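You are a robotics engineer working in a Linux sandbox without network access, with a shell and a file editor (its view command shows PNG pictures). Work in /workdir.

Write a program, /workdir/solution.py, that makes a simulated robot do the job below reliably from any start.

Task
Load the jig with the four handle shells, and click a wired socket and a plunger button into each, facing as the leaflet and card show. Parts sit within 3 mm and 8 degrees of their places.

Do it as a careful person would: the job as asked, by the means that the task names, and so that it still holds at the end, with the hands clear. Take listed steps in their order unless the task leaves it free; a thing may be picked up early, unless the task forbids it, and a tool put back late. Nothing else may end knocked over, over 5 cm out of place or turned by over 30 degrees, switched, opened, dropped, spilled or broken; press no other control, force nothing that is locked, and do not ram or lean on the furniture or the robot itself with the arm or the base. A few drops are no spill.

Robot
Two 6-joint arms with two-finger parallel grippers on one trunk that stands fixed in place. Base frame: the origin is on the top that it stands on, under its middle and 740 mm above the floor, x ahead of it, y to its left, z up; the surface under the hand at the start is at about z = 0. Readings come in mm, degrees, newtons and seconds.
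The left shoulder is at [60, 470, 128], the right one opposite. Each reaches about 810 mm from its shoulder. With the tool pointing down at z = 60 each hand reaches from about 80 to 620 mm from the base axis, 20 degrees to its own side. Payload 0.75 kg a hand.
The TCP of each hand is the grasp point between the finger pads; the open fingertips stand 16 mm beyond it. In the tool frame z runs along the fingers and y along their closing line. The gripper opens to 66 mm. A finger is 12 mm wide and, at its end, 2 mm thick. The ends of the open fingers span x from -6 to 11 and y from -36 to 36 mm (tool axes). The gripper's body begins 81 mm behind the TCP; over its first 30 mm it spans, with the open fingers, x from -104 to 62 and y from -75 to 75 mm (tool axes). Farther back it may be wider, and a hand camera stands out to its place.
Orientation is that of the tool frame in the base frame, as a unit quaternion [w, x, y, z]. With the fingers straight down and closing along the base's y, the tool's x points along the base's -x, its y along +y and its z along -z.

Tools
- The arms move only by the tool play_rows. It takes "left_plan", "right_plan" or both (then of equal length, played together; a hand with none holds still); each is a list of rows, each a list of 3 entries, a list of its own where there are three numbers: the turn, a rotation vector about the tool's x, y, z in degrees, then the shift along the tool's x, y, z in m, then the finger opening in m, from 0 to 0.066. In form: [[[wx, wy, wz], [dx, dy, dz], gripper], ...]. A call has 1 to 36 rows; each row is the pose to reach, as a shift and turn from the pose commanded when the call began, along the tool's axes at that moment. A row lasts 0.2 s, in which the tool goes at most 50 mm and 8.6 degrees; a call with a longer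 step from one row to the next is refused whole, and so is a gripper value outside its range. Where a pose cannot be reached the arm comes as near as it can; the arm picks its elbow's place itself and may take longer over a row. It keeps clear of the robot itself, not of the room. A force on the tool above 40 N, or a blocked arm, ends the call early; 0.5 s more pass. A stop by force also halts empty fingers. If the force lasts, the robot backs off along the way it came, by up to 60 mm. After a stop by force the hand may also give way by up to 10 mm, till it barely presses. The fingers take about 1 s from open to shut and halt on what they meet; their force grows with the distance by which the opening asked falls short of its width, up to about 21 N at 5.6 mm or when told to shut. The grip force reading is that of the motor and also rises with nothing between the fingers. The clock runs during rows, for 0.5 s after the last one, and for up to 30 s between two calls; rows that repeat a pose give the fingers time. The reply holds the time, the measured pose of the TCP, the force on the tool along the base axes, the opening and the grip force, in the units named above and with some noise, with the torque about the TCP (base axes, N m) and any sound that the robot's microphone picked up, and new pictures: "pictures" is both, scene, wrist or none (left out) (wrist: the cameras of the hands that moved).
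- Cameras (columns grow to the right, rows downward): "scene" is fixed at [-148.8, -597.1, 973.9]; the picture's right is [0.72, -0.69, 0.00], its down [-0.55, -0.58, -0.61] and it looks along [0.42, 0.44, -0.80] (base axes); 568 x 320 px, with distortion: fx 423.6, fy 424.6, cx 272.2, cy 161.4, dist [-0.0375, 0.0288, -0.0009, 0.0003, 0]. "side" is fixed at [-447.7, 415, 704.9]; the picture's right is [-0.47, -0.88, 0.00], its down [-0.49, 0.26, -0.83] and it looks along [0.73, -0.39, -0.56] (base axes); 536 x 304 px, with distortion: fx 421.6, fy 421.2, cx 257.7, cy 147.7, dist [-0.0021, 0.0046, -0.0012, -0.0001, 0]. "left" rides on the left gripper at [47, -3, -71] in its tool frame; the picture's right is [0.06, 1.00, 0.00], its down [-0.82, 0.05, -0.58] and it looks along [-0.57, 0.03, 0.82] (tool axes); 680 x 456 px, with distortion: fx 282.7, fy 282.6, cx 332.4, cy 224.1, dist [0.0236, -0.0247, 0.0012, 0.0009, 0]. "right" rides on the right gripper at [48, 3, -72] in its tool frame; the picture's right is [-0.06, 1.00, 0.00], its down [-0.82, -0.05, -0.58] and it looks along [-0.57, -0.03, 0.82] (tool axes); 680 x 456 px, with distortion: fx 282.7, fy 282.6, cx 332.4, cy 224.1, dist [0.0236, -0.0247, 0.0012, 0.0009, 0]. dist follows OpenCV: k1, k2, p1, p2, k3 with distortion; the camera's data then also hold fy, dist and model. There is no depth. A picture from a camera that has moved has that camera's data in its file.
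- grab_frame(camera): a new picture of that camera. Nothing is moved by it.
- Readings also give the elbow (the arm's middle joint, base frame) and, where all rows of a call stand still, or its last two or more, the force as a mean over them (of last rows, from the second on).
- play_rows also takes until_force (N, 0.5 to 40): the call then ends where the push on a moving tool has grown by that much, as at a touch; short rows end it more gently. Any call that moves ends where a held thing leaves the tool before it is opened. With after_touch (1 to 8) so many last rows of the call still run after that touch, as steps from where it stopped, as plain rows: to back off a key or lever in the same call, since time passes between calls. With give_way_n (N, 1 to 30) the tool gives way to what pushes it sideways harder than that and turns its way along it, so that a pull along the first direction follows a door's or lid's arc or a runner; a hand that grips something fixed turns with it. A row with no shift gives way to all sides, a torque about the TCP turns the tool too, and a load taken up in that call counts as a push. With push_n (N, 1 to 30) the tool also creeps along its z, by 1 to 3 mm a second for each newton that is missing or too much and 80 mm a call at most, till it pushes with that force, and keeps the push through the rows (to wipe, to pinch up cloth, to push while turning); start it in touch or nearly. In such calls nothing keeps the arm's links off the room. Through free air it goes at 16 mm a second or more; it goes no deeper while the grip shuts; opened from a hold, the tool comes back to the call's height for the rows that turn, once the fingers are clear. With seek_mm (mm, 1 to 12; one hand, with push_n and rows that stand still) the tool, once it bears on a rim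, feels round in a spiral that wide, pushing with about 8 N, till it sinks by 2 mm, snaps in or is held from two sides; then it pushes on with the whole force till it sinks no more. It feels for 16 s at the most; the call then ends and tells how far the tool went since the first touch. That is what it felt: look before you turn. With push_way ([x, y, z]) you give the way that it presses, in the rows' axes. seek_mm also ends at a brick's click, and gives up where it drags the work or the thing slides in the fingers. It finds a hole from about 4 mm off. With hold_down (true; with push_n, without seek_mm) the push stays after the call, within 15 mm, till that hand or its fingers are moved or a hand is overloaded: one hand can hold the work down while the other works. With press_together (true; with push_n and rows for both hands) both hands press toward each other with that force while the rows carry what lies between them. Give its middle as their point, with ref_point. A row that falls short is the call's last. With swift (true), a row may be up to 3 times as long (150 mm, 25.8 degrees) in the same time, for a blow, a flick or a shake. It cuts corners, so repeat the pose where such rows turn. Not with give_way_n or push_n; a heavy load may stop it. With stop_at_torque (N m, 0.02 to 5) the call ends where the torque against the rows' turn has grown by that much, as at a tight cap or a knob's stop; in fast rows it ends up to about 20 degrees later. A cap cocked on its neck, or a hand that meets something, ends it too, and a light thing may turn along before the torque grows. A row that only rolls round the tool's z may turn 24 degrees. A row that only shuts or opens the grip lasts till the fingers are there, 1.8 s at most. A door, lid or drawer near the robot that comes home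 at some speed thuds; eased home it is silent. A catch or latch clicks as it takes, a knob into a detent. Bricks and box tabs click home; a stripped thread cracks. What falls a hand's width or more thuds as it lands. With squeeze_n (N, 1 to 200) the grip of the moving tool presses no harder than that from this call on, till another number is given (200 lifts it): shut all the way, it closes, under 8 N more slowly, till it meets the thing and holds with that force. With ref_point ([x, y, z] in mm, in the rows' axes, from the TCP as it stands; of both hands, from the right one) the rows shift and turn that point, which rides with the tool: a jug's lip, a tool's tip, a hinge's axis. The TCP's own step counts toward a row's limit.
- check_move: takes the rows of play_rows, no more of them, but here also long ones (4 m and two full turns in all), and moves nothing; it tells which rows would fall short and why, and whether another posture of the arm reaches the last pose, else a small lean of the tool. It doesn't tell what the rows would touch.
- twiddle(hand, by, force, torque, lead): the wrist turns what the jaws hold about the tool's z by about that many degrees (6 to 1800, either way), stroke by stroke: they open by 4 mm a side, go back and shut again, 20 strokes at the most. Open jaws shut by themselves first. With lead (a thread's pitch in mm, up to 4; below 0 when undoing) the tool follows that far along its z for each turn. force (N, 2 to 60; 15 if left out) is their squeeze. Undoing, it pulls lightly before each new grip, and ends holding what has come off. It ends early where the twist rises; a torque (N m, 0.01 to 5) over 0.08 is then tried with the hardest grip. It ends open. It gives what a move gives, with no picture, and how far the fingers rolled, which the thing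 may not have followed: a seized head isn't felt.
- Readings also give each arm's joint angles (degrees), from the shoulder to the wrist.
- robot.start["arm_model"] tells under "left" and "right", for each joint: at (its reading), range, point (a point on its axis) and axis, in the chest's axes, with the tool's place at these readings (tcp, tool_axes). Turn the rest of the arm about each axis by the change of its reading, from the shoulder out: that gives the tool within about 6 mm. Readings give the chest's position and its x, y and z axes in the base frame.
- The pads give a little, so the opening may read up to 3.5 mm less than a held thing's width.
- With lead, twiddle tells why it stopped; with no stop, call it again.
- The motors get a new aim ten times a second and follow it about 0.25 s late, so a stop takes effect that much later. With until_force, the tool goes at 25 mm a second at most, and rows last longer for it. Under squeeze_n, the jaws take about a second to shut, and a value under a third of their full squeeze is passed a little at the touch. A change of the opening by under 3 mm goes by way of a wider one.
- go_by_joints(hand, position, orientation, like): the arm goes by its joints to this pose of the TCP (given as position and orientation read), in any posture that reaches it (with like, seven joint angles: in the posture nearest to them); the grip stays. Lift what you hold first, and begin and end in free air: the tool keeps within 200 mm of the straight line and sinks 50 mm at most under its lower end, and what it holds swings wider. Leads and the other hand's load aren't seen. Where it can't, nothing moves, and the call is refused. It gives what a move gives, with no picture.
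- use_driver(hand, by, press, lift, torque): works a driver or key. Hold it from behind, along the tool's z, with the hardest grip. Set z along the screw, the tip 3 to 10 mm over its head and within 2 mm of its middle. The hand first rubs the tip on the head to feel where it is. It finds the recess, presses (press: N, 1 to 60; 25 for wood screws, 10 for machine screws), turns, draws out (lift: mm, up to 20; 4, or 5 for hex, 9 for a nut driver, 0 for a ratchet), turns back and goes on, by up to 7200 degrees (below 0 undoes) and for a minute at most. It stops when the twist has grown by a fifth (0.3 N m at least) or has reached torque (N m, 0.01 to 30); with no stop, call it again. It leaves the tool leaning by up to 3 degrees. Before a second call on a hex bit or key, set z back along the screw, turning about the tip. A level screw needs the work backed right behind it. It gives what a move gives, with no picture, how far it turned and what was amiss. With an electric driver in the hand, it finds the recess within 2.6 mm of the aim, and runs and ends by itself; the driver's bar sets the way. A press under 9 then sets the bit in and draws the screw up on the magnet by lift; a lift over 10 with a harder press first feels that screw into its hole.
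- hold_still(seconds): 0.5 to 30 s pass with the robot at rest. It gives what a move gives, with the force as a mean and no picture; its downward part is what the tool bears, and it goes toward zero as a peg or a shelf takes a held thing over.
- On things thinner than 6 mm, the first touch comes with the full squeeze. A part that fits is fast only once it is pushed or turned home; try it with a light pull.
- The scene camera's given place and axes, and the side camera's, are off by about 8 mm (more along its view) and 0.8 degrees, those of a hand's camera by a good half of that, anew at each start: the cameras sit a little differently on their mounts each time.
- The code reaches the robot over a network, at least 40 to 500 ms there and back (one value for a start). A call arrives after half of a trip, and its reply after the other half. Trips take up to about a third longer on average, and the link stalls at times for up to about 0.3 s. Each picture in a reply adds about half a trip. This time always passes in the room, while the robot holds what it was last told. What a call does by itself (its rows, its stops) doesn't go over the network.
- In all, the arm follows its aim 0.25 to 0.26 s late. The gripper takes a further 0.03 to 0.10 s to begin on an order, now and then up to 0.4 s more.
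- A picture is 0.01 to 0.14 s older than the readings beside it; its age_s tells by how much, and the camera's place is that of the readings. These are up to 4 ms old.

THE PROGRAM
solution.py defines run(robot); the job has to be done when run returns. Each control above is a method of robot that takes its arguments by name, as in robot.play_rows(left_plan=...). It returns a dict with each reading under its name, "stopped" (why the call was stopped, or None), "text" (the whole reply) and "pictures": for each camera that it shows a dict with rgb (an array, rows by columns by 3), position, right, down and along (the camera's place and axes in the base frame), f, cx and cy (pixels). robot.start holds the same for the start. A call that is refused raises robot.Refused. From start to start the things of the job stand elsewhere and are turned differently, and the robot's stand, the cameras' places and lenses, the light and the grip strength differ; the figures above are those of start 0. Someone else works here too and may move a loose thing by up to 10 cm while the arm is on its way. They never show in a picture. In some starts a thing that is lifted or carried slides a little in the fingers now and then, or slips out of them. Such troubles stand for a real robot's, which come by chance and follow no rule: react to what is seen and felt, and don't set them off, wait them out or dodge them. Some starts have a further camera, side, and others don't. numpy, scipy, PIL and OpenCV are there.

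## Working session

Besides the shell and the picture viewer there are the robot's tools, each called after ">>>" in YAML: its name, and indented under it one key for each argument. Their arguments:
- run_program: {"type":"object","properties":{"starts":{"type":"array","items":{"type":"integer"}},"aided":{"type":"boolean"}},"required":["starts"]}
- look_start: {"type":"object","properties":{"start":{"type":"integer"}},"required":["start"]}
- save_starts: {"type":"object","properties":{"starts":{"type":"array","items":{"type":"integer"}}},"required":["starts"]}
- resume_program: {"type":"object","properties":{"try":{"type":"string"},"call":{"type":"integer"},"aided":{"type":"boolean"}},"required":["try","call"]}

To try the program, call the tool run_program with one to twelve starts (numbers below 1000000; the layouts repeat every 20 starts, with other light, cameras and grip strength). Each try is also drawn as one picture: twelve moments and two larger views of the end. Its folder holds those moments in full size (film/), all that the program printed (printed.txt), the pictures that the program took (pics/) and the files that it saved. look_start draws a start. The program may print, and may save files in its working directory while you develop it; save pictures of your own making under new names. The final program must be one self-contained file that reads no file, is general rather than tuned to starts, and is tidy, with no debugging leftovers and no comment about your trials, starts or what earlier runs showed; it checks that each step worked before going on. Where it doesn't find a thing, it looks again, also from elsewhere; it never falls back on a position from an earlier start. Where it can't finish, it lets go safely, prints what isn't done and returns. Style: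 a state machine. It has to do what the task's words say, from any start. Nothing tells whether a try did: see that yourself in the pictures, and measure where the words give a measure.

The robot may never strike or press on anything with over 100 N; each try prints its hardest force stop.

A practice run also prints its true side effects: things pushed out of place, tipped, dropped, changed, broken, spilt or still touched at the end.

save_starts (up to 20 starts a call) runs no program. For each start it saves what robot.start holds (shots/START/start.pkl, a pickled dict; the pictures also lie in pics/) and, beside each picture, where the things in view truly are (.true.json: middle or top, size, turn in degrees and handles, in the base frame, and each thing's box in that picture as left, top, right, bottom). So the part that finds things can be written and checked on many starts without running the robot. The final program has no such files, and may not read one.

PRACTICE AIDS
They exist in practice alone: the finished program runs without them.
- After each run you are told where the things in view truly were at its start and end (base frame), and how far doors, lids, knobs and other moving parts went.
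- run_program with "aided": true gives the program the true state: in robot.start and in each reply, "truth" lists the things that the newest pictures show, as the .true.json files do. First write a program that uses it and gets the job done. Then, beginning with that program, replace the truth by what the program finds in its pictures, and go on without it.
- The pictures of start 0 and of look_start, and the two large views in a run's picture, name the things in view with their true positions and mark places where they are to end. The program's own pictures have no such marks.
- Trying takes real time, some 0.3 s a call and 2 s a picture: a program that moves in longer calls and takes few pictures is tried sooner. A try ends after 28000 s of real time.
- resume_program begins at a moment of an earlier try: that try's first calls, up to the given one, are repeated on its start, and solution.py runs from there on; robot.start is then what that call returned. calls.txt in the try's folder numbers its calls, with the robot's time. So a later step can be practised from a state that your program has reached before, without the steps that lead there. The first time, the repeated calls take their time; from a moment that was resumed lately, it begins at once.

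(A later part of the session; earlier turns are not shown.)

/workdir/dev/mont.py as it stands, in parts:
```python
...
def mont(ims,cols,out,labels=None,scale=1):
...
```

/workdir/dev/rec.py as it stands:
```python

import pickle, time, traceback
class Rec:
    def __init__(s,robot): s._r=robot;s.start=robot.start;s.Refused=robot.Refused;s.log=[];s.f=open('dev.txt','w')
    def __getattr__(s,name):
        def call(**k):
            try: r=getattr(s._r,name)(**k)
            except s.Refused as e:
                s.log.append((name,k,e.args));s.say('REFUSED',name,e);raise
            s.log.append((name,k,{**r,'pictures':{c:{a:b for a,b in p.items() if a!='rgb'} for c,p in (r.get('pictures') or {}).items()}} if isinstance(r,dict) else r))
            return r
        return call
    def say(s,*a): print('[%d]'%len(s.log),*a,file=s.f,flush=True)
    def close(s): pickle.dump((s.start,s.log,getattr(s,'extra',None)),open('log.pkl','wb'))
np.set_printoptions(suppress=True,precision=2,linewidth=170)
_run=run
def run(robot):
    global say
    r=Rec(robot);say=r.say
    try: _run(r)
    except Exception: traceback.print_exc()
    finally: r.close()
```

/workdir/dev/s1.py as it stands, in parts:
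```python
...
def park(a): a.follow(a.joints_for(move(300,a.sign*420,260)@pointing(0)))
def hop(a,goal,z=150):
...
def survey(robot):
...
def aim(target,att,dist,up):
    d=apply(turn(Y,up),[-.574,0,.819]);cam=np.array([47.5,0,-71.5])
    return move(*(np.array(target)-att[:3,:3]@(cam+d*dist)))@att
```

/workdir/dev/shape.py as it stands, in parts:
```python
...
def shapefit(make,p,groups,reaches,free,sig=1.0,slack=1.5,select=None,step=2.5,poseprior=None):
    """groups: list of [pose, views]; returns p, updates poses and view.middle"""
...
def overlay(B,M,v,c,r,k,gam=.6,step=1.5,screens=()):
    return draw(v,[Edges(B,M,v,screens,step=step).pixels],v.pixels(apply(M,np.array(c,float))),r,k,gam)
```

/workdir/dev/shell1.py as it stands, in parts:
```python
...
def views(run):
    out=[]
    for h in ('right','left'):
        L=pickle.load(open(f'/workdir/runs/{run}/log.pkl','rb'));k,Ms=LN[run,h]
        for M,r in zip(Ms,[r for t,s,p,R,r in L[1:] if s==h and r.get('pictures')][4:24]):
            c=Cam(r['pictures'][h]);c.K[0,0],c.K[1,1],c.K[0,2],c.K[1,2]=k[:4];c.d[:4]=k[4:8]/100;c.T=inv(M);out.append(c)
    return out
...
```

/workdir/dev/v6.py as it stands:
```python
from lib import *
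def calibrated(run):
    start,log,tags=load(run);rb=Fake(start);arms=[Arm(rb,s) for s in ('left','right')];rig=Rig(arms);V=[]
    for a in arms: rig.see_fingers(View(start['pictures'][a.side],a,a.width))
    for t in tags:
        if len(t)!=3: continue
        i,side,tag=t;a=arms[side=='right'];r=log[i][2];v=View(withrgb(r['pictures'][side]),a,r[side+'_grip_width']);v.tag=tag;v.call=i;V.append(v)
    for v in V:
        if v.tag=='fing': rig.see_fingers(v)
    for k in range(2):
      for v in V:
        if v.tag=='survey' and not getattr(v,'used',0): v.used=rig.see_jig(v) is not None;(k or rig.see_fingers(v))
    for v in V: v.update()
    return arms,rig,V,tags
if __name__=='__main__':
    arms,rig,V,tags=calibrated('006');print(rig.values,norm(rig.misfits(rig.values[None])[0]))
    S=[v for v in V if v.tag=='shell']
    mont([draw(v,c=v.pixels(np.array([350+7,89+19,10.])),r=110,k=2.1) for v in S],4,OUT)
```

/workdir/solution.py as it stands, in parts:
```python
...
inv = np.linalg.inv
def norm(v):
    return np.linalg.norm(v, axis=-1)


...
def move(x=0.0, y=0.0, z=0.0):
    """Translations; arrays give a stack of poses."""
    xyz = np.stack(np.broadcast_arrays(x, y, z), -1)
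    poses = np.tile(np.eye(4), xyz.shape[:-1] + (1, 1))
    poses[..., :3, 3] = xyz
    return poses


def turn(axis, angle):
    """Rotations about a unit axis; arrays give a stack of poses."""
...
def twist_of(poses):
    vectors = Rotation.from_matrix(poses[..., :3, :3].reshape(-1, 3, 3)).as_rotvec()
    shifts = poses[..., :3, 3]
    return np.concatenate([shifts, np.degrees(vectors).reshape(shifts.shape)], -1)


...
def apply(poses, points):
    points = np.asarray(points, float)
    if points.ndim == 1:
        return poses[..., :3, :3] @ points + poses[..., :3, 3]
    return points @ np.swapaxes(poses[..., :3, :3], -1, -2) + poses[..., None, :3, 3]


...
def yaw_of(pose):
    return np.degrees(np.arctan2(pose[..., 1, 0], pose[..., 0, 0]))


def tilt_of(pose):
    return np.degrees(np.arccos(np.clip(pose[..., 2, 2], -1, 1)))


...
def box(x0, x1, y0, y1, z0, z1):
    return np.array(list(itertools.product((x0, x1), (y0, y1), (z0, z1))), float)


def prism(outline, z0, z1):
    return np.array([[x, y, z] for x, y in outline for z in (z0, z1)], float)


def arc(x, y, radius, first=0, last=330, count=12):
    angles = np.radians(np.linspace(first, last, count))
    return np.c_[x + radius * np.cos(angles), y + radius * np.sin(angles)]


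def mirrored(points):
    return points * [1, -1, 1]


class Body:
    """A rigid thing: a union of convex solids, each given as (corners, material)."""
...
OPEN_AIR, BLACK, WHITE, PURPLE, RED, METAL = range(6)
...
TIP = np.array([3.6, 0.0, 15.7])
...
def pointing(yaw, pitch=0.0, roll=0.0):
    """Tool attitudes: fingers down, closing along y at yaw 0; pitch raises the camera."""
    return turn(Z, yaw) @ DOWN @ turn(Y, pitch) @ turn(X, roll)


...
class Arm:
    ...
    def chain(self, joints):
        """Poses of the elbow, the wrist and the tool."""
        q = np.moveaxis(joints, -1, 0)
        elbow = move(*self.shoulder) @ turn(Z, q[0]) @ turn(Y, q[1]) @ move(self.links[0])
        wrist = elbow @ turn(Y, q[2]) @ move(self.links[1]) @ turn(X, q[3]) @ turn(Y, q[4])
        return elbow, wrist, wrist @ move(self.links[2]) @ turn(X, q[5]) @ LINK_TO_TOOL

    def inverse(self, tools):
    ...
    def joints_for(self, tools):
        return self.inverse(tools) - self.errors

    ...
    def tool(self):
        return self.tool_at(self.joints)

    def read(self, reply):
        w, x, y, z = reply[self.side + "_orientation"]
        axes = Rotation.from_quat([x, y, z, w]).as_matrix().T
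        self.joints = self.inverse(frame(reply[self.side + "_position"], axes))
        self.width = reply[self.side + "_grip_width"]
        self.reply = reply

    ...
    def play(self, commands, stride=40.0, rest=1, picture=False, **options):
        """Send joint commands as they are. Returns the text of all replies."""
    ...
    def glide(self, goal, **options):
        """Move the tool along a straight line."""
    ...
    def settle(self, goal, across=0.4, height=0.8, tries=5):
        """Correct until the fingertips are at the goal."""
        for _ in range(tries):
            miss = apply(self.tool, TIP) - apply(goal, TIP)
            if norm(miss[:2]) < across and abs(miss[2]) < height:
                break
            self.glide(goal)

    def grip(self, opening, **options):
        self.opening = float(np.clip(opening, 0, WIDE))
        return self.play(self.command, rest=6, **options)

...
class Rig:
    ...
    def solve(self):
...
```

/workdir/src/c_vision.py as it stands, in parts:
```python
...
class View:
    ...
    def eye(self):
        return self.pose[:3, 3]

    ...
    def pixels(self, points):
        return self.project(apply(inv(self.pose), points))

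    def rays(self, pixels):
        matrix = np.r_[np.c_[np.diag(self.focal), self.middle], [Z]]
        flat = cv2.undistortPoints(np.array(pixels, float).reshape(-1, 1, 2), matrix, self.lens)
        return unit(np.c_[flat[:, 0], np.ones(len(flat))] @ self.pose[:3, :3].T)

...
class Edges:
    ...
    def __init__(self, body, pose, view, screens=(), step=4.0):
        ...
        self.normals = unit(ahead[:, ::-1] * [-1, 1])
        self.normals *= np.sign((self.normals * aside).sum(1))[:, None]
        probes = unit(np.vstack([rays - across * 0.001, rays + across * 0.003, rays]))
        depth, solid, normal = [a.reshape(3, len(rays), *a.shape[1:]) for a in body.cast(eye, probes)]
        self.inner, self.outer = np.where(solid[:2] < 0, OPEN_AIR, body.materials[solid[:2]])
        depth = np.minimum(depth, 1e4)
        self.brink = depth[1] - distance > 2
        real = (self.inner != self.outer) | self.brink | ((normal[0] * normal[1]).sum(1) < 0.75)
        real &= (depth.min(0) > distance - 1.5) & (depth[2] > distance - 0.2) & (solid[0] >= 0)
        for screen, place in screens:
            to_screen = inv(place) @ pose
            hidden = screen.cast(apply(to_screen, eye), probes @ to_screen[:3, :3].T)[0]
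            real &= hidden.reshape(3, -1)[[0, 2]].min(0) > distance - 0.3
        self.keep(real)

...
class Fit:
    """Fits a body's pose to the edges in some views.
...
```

View /workdir/v/m.png

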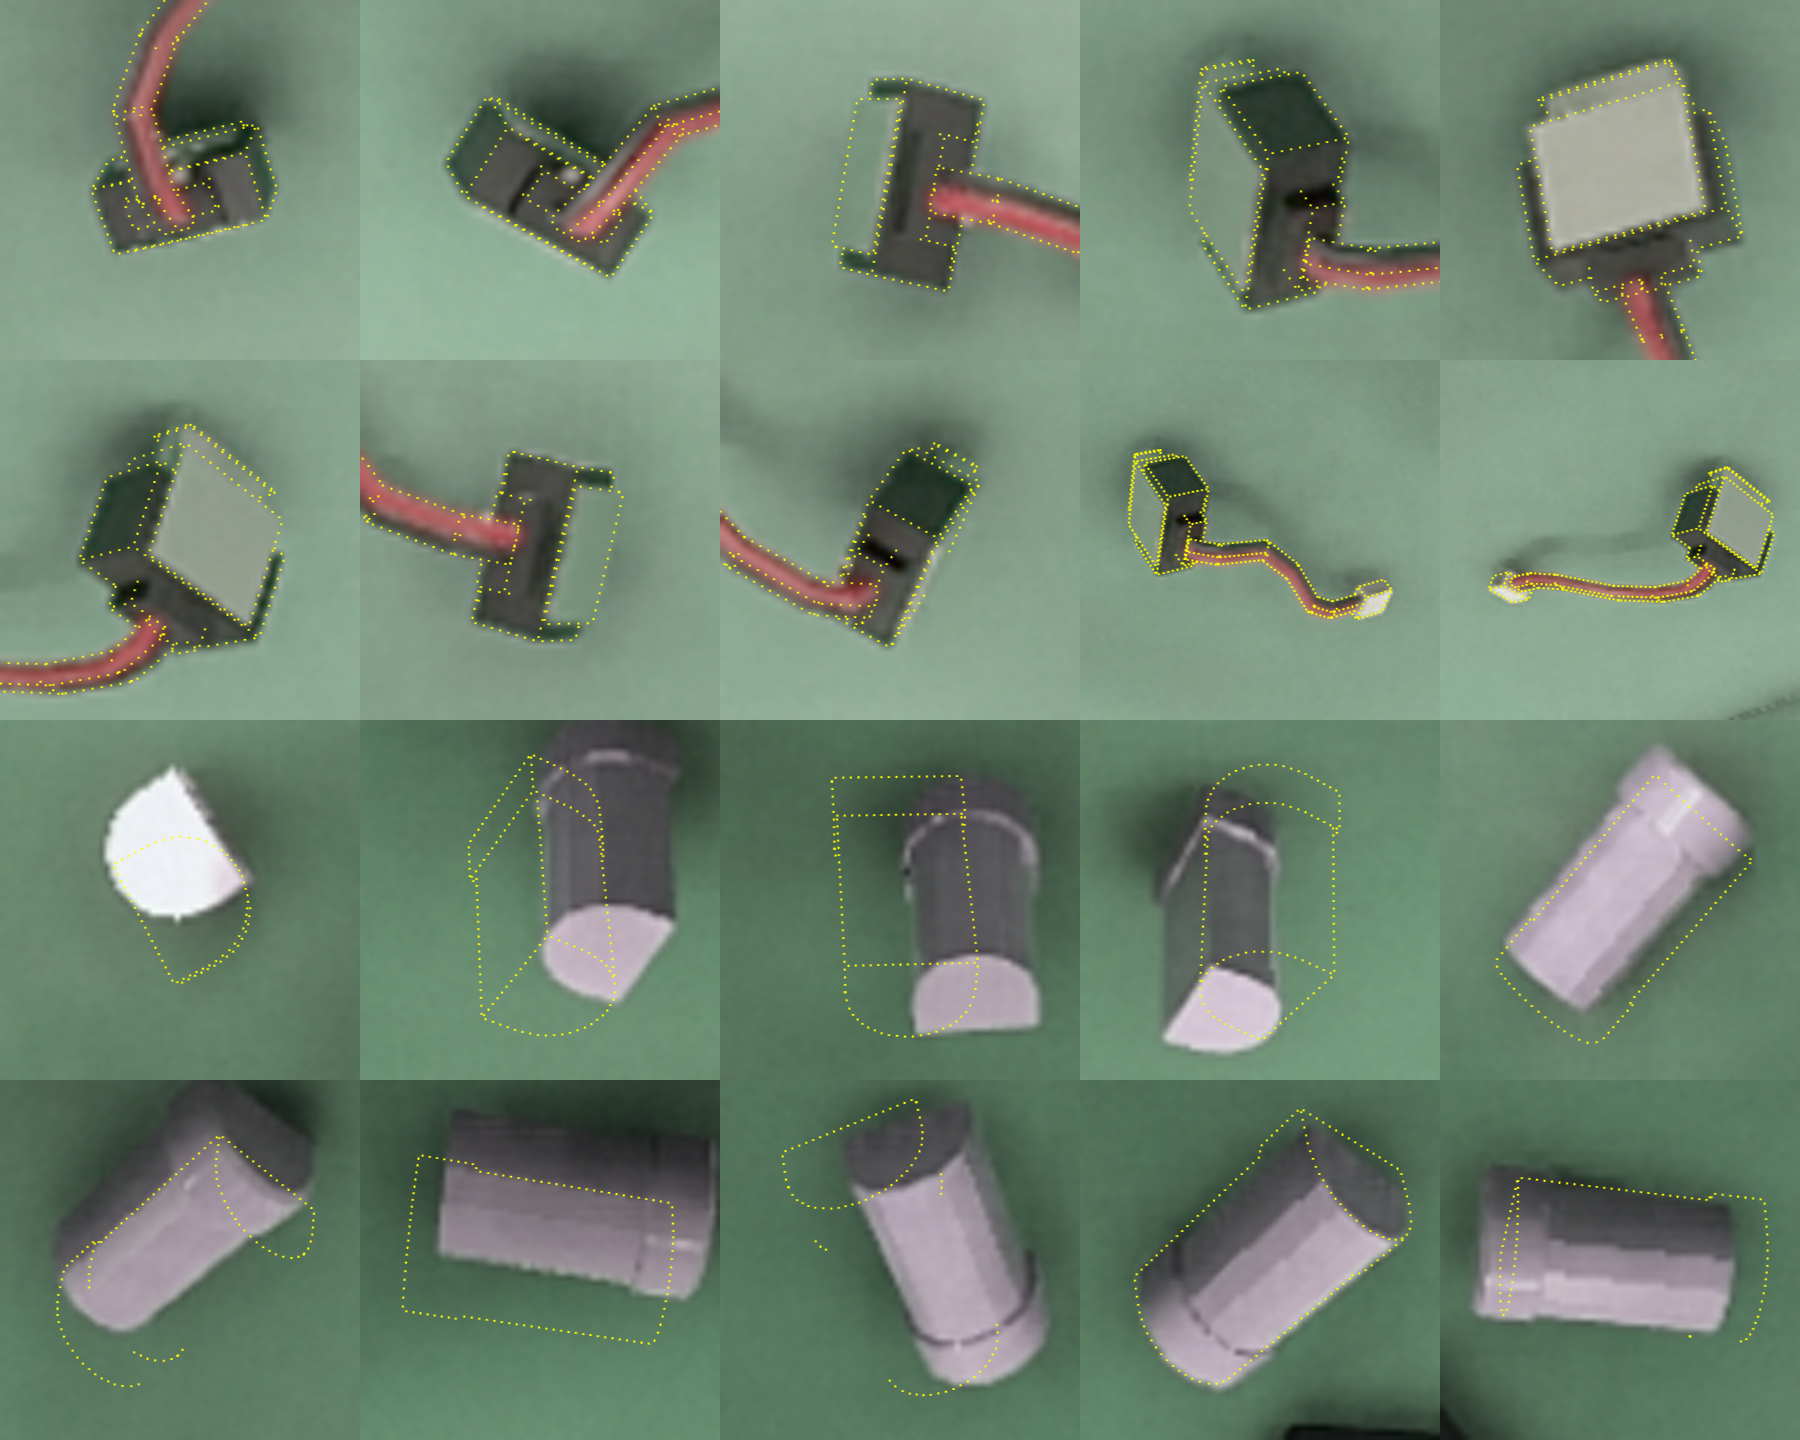

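```bash
cd /workdir/src; python - <<'E'
s=open('c_vision.py').read()
s=s.replace("real &= (depth.min(0) > distance - 1.5) & (depth[2] > distance - 0.2) & (solid[0] >= 0)","real &= (depth[2] > distance - 0.2) & (solid[0] >= 0)")
open('c_vision.py','w').write(s)
E
cd ../dev; cat > m6.py <<'E'
from shape import *
arms,rig,V,tags=calibrated('006')
def mk(p):
    g=type('o',(),p)
    D=lambda r,f,k:np.vstack([arc(0,0,r,0,180,9),[[-r+k,-f],[r-k,-f]]])
    return [(prism(D(g.R,g.Fl,g.K),0,g.h),PURPLE),(prism(D(g.r,g.f,g.k)+[0,g.o],g.h-.5,g.H),PURPLE)]
U=[v for v in V if v.tag=='button'];Ly=[v for v in V if v.tag=='lying']
q=dict(R=5.3,Fl=3.7,h=4.5,r=4.7,f=3.1,H=19,K=0.01,k=0.01,o=0);B=Body(mk(q))
def tri(views,c):
    A=np.zeros((3,3));b=np.zeros(3)
    for v in views:
        m=(v.image[...,0]+v.image[...,2])/2-v.image[...,1]>-9;l,n=ndimage.label(m&(v.free>0));cs=np.array(ndimage.center_of_mass(m,l,range(1,n+1)))[:,::-1];sz=ndimage.sum(m,l,range(1,n+1))
        u=cs[(norm(cs-v.pixels(np.array(c,float)))+1e3*(sz<150)).argmin()];d=v.rays([u])[0];M=np.eye(3)-np.outer(d,d);A+=M;b+=M@v.eye
    return np.linalg.solve(A,b)
def best(views,P): return max([Fit(B,M,views,(8,6,4,2),prior=(M,(3,3,3,4,4,9)),slack=1.5) for M in P],key=Fit.merit)
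c=tri(U,(352,-38,10));a=best(U,[move(*c)@move(z=-9.5)@turn(Z,w) for w in range(31,390,90)]);print(c,a.score,a.pose[:3,3],yaw_of(a.pose),tilt_of(a.pose))
c=tri(Ly,(314,-330,4));b=best(Ly,[move(*c)@turn(Z,w)@turn(X,90)@move(z=-9.5) for w in range(-44,300,90)]);print(c,b.score,b.pose[:3,3],yaw_of(b.pose),tilt_of(b.pose),b.pose[2,:3])
G=[[a.pose,U],[b.pose,Ly]];q=shapefit(mk,q,G,(3,2,2,1.5,1.5,1.5),list(q),1);B=Body(mk(q));print([(g[0][:3,3],g[0][2,:3]) for g in G])
ims=[overlay(B,G[0][0],U[i],(0,0,10),36,4,1) for i in (0,2,3,6)]+[overlay(B,G[1][0],Ly[i],(0,0,10),36,4,1) for i in (0,1,3,5,7,9)]
mont(ims,5,OUT)
E
python m6.py
cat > s3.py <<'E'
def side(prof,y0,y1): return np.array([[x,y,z] for x,z in prof for y in (y0,y1)],float)
_w=side([(-51,3),(37,3),(37,27),(-51,27)],20.2,22);_f=box(28,50,11.6,13,3,15)
SH=Body([(_w,PURPLE),(mirrored(_w),PURPLE),(box(-52.5,-50.7,-20,20,3,27),PURPLE),(box(-52.5,28,-21,21,0,2),PURPLE)])
def run(robot):
    arms,rig,snap=survey(robot);L,R=arms;a=R;T=robot.extra
    g=move(240,-30,70)@pointing(0);hop(a,g,z=110)
    def mark(t): T.append(('mark',t,len(robot.log),a.command.copy()))
    rng=np.random.default_rng(1)
    for k in range(10): a.play(a.command+rng.normal(0,.002,6),rest=0);mark('tiny')
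    for j in (0,2,4):
        for k in range(30): a.play(a.command+np.eye(6)[j]*(.07 if j==0 else .12)*(1 if k<18 else -1),rest=0);mark('j%d'%j)
    for k in range(30): a.play(a.inverse(move(z=-1.)@a.chain(a.command)[2]),rest=2);mark('z')
    for k in range(12):
        q=a.joints_for(move(240+rng.uniform(-5,5),-30+rng.uniform(-5,5),70)@pointing(0));amp=np.array([.6,2,1.3,.5,.9,.6])
        for s in (1,-.85,.72,-.6,.5,-.4,.3,-.2,.1): pass
        cmds=[q+amp*s for s in (1,-.85,.72,-.6,.5,-.4,.3,-.2,.1,0) for _ in (0,1)]
        poses=a.chain(np.vstack([a.command,cmds]))[2];tw=twist_of(inv(poses[0])@poses[1:])
        a.read(robot.play_rows(right_plan=[[t[3:].tolist(),(t[:3]/1000).tolist(),.066] for t in tw],pictures='none',swift=True));a.command=q;mark('dither')
    hop(a,move(z=100)@a.tool);park(R)
    a=L;P=move(28,189,0)@turn(Z,105);views=[]
    for yaw in (-75,-140):
        hop(a,aim(P[:3,3]+[0,0,15],pointing(yaw,10),190,18));views.append(snap(a,'sh'))
    sel=lambda e:(e.points[:,2]>26)
    f=max([Fit(SH,P@move(x,y),views,(6,4,2),select=sel,prior=(P@move(x,y),(9,9,.5,.1,.1,5))) for x in (-6,-3,0,3,6) for y in (-6,-3,0,3,6)],key=Fit.merit);P=f.pose;say('shell',f.score,P[:3,3],yaw_of(P))
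    G=move(-5,0,14+15.7)@pointing(180)
    hop(a,P@move(z=25)@G,z=110);a.glide(P@G);a.settle(P@G,1,1.5);say('at grasp',twist_of(inv(P@G)@a.tool));a.grip(0);say('width',a.width);held=inv(a.tool)@P
    a.glide(move(z=70)@a.tool);snap(a,'held')
    N=rig.jig@move(y=36);goal=N@inv(held)
    hop(a,move(z=20)@goal,z=120);a.settle(move(z=20)@goal,.6,2);snap(a,'over')
    for z in (14,8,3,-2,-6):
        a.glide(move(z=z)@goal,learn=z>10);say('down',z,twist_of(inv(N)@a.tool@held),a.reply['left_contact_force'],a.reply['text'][-100:].split('\n')[-1])
    a.grip(60);a.grip(66);a.glide(move(z=50)@a.tool)
    c=apply(N,[20,0,8])
    for a in (L,R):
      for yaw in ((0,-180,-90,-135,-45,45) if a is L else (90,135)):
        for pitch,up in ((0,20),(-20,12),(20,10)):
            att=pointing(yaw,pitch)
            for d in range(70,200,3):
                g=aim(c,att,d,up)
                if apply(g,TIP)[2]>46: break
            try:
                if hop(a,g,z=75): snap(a,'nest')
            except Trouble as e: say(e)
      hop(a,move(z=120)@a.tool);park(a)
E
cat ../src/[a-y]_*.py s1.py s3.py rec.py > ../solution.py
```

```text
[348.08 -36.94   8.81] 0.645924768202905 [347.96 -36.86  -0.12] 121.5199586737321 0.9806267747344348
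[ 311.26 -329.57    1.67] 0.6042576366871163 [ 317.69 -323.02    2.88] -44.7878371311732 91.58235262755058 [ 0.03  1.   -0.03]
score 0.65 R=5.30 Fl=3.29 h=4.01 r=4.58 f=3.26 H=19.15 K=-0.16 k=-0.10 o=0.40
[(array([348.35, -36.84,  -0.29]), array([0.01, 0.01, 1.  ])), (array([ 317.82, -322.84,    2.69]), array([ 0.01,  1.  , -0.04]))]
```

View /workdir/v/m.png

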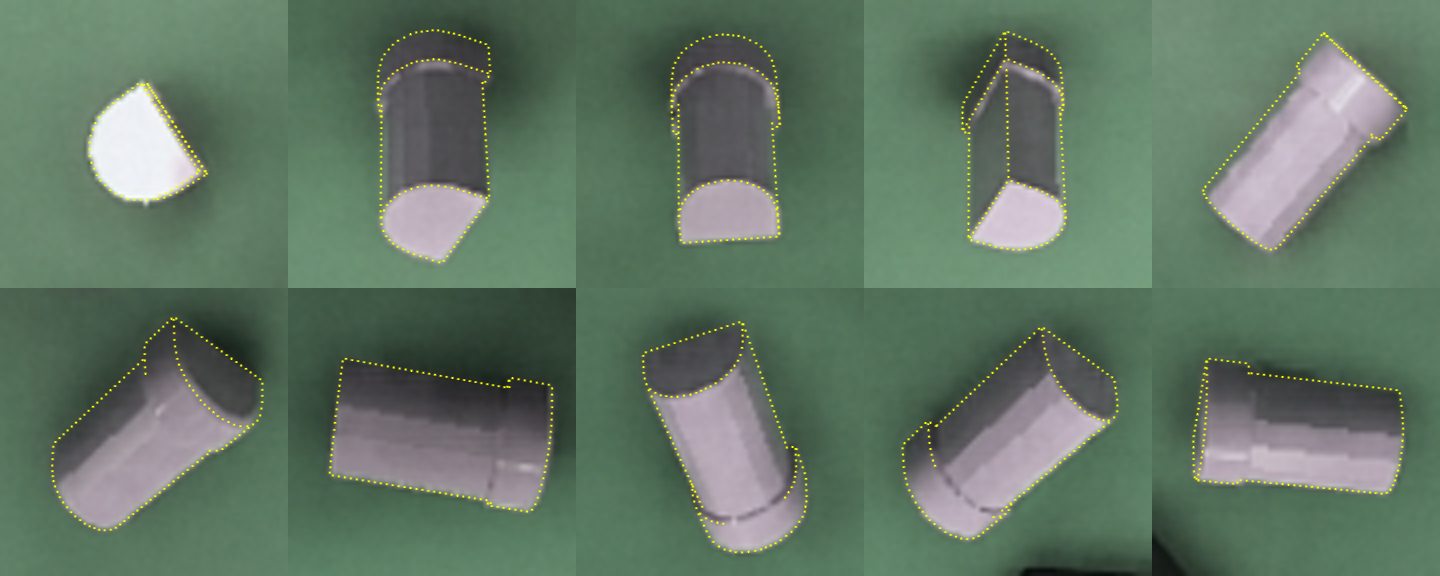

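>>> run_program:
  starts: [13]

```text
start 13: the program ran to its end; ended at 493 s after 327 calls; force stops 0; side effects: none; picture: runs/007_start13/film.png
truly, at the start (base frame, mm): handle shell middle [28.0, 189.0, 14.0], turned 105.0 degrees; handle shell middle [223.0, 282.0, 24.0], turned -91.0 degrees; handle shell middle [291.0, 278.0, 24.0], turned -86.0 degrees; handle shell middle [350.0, 89.0, 14.0], turned 70.0 degrees; wired socket middle [127.0, -110.0, 2.0], turned -100.0 degrees; plunger button middle [368.0, -261.0, 10.0], turned -134.0 degrees; wired socket middle [332.0, -103.0, 2.0], turned -75.0 degrees; plunger button middle [354.0, -221.0, 10.0], turned 97.0 degrees; wired socket middle [191.0, -353.0, 2.0], turned 58.0 degrees; plunger button middle [314.0, -330.0, 4.0], turned -44.0 degrees; wired socket middle [123.0, -262.0, 2.0], turned -159.0 degrees; plunger button middle [352.0, -38.0, 10.0], turned 121.0 degrees; leaflet middle [529.0, 31.0, 133.0], turned -85.0 degrees; long parts block middle [238.0, -243.0, 14.0], turned -101.0 degrees; detail card middle [533.0, -390.0, 133.0], turned -86.0 degrees; narrow foam tray middle [257.0, 280.0, 8.0], turned -88.0 degrees
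truly, at the end (base frame, mm): handle shell middle [217.0, 40.0, 24.0], turned 0.0 degrees; handle shell middle [223.0, 282.0, 24.0], turned -91.0 degrees; handle shell middle [291.0, 278.0, 24.0], turned -86.0 degrees; handle shell middle [350.0, 89.0, 14.0], turned 70.0 degrees; wired socket middle [127.0, -110.0, 2.0], turned -100.0 degrees; plunger button middle [368.0, -261.0, 10.0], turned -134.0 degrees; wired socket middle [332.0, -103.0, 2.0], turned -75.0 degrees; plunger button middle [354.0, -221.0, 10.0], turned 97.0 degrees; wired socket middle [191.0, -353.0, 2.0], turned 58.0 degrees; plunger button middle [314.0, -330.0, 4.0], turned -44.0 degrees; wired socket middle [123.0, -262.0, 2.0], turned -159.0 degrees; plunger button middle [352.0, -38.0, 10.0], turned 121.0 degrees; detail card middle [533.0, -390.0, 133.0], turned -86.0 degrees; narrow foam tray middle [257.0, 280.0, 8.0], turned -88.0 degrees; long parts block middle [238.0, -243.0, 14.0], turned -101.0 degrees
```

```bash
cd /workdir; ls; ls src dev runs; wc -l src/*.py dev/*.py
```

```text
dev
pics
runs
shots
solution.py
src
start0
v
dev:
base0.py
fingcal.py
fit.py
geo.py
jig.pkl
jigcal.py
k3.py
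kcal.pkl
kcal.py
kcal2.py
kin.py
lens.pkl
lens.py
lib.py
m1.py
m2.py
m3.py
m4.py
m5.py
m6.py
mont.py
rec.py
s1.py
s2.py
s3.py
shape.py
sheet.py
shell0.py
shell1.py
shellcams.pkl
sock.pkl
sockmid.pkl
t1.py
t2.py
tr.py
v6.py

runs:
002_start1
003_start0
004_start0
005_start13
005_start3
006_start13
007_start13

src:
a_geometry.py
b_models.py
c_vision.py
d_arm.py
e_rig.py
  168 src/a_geometry.py
   55 src/b_models.py
  219 src/c_vision.py
  182 src/d_arm.py
  161 src/e_rig.py
   32 dev/base0.py
   37 dev/fingcal.py
   73 dev/fit.py
   44 dev/geo.py
   52 dev/jigcal.py
   27 dev/k3.py
   45 dev/kcal.py
   27 dev/kcal2.py
   18 dev/kin.py
   25 dev/lens.py
   27 dev/lib.py
   30 dev/m1.py
   11 dev/m2.py
   25 dev/m3.py
   19 dev/m4.py
   32 dev/m5.py
   20 dev/m6.py
   14 dev/mont.py
   22 dev/rec.py
   33 dev/s1.py
   35 dev/s2.py
   44 dev/s3.py
   30 dev/shape.py
   11 dev/sheet.py
   23 dev/shell0.py
   18 dev/shell1.py
   10 dev/t1.py
   16 dev/t2.py
   14 dev/tr.py
   18 dev/v6.py
 1617 total
```

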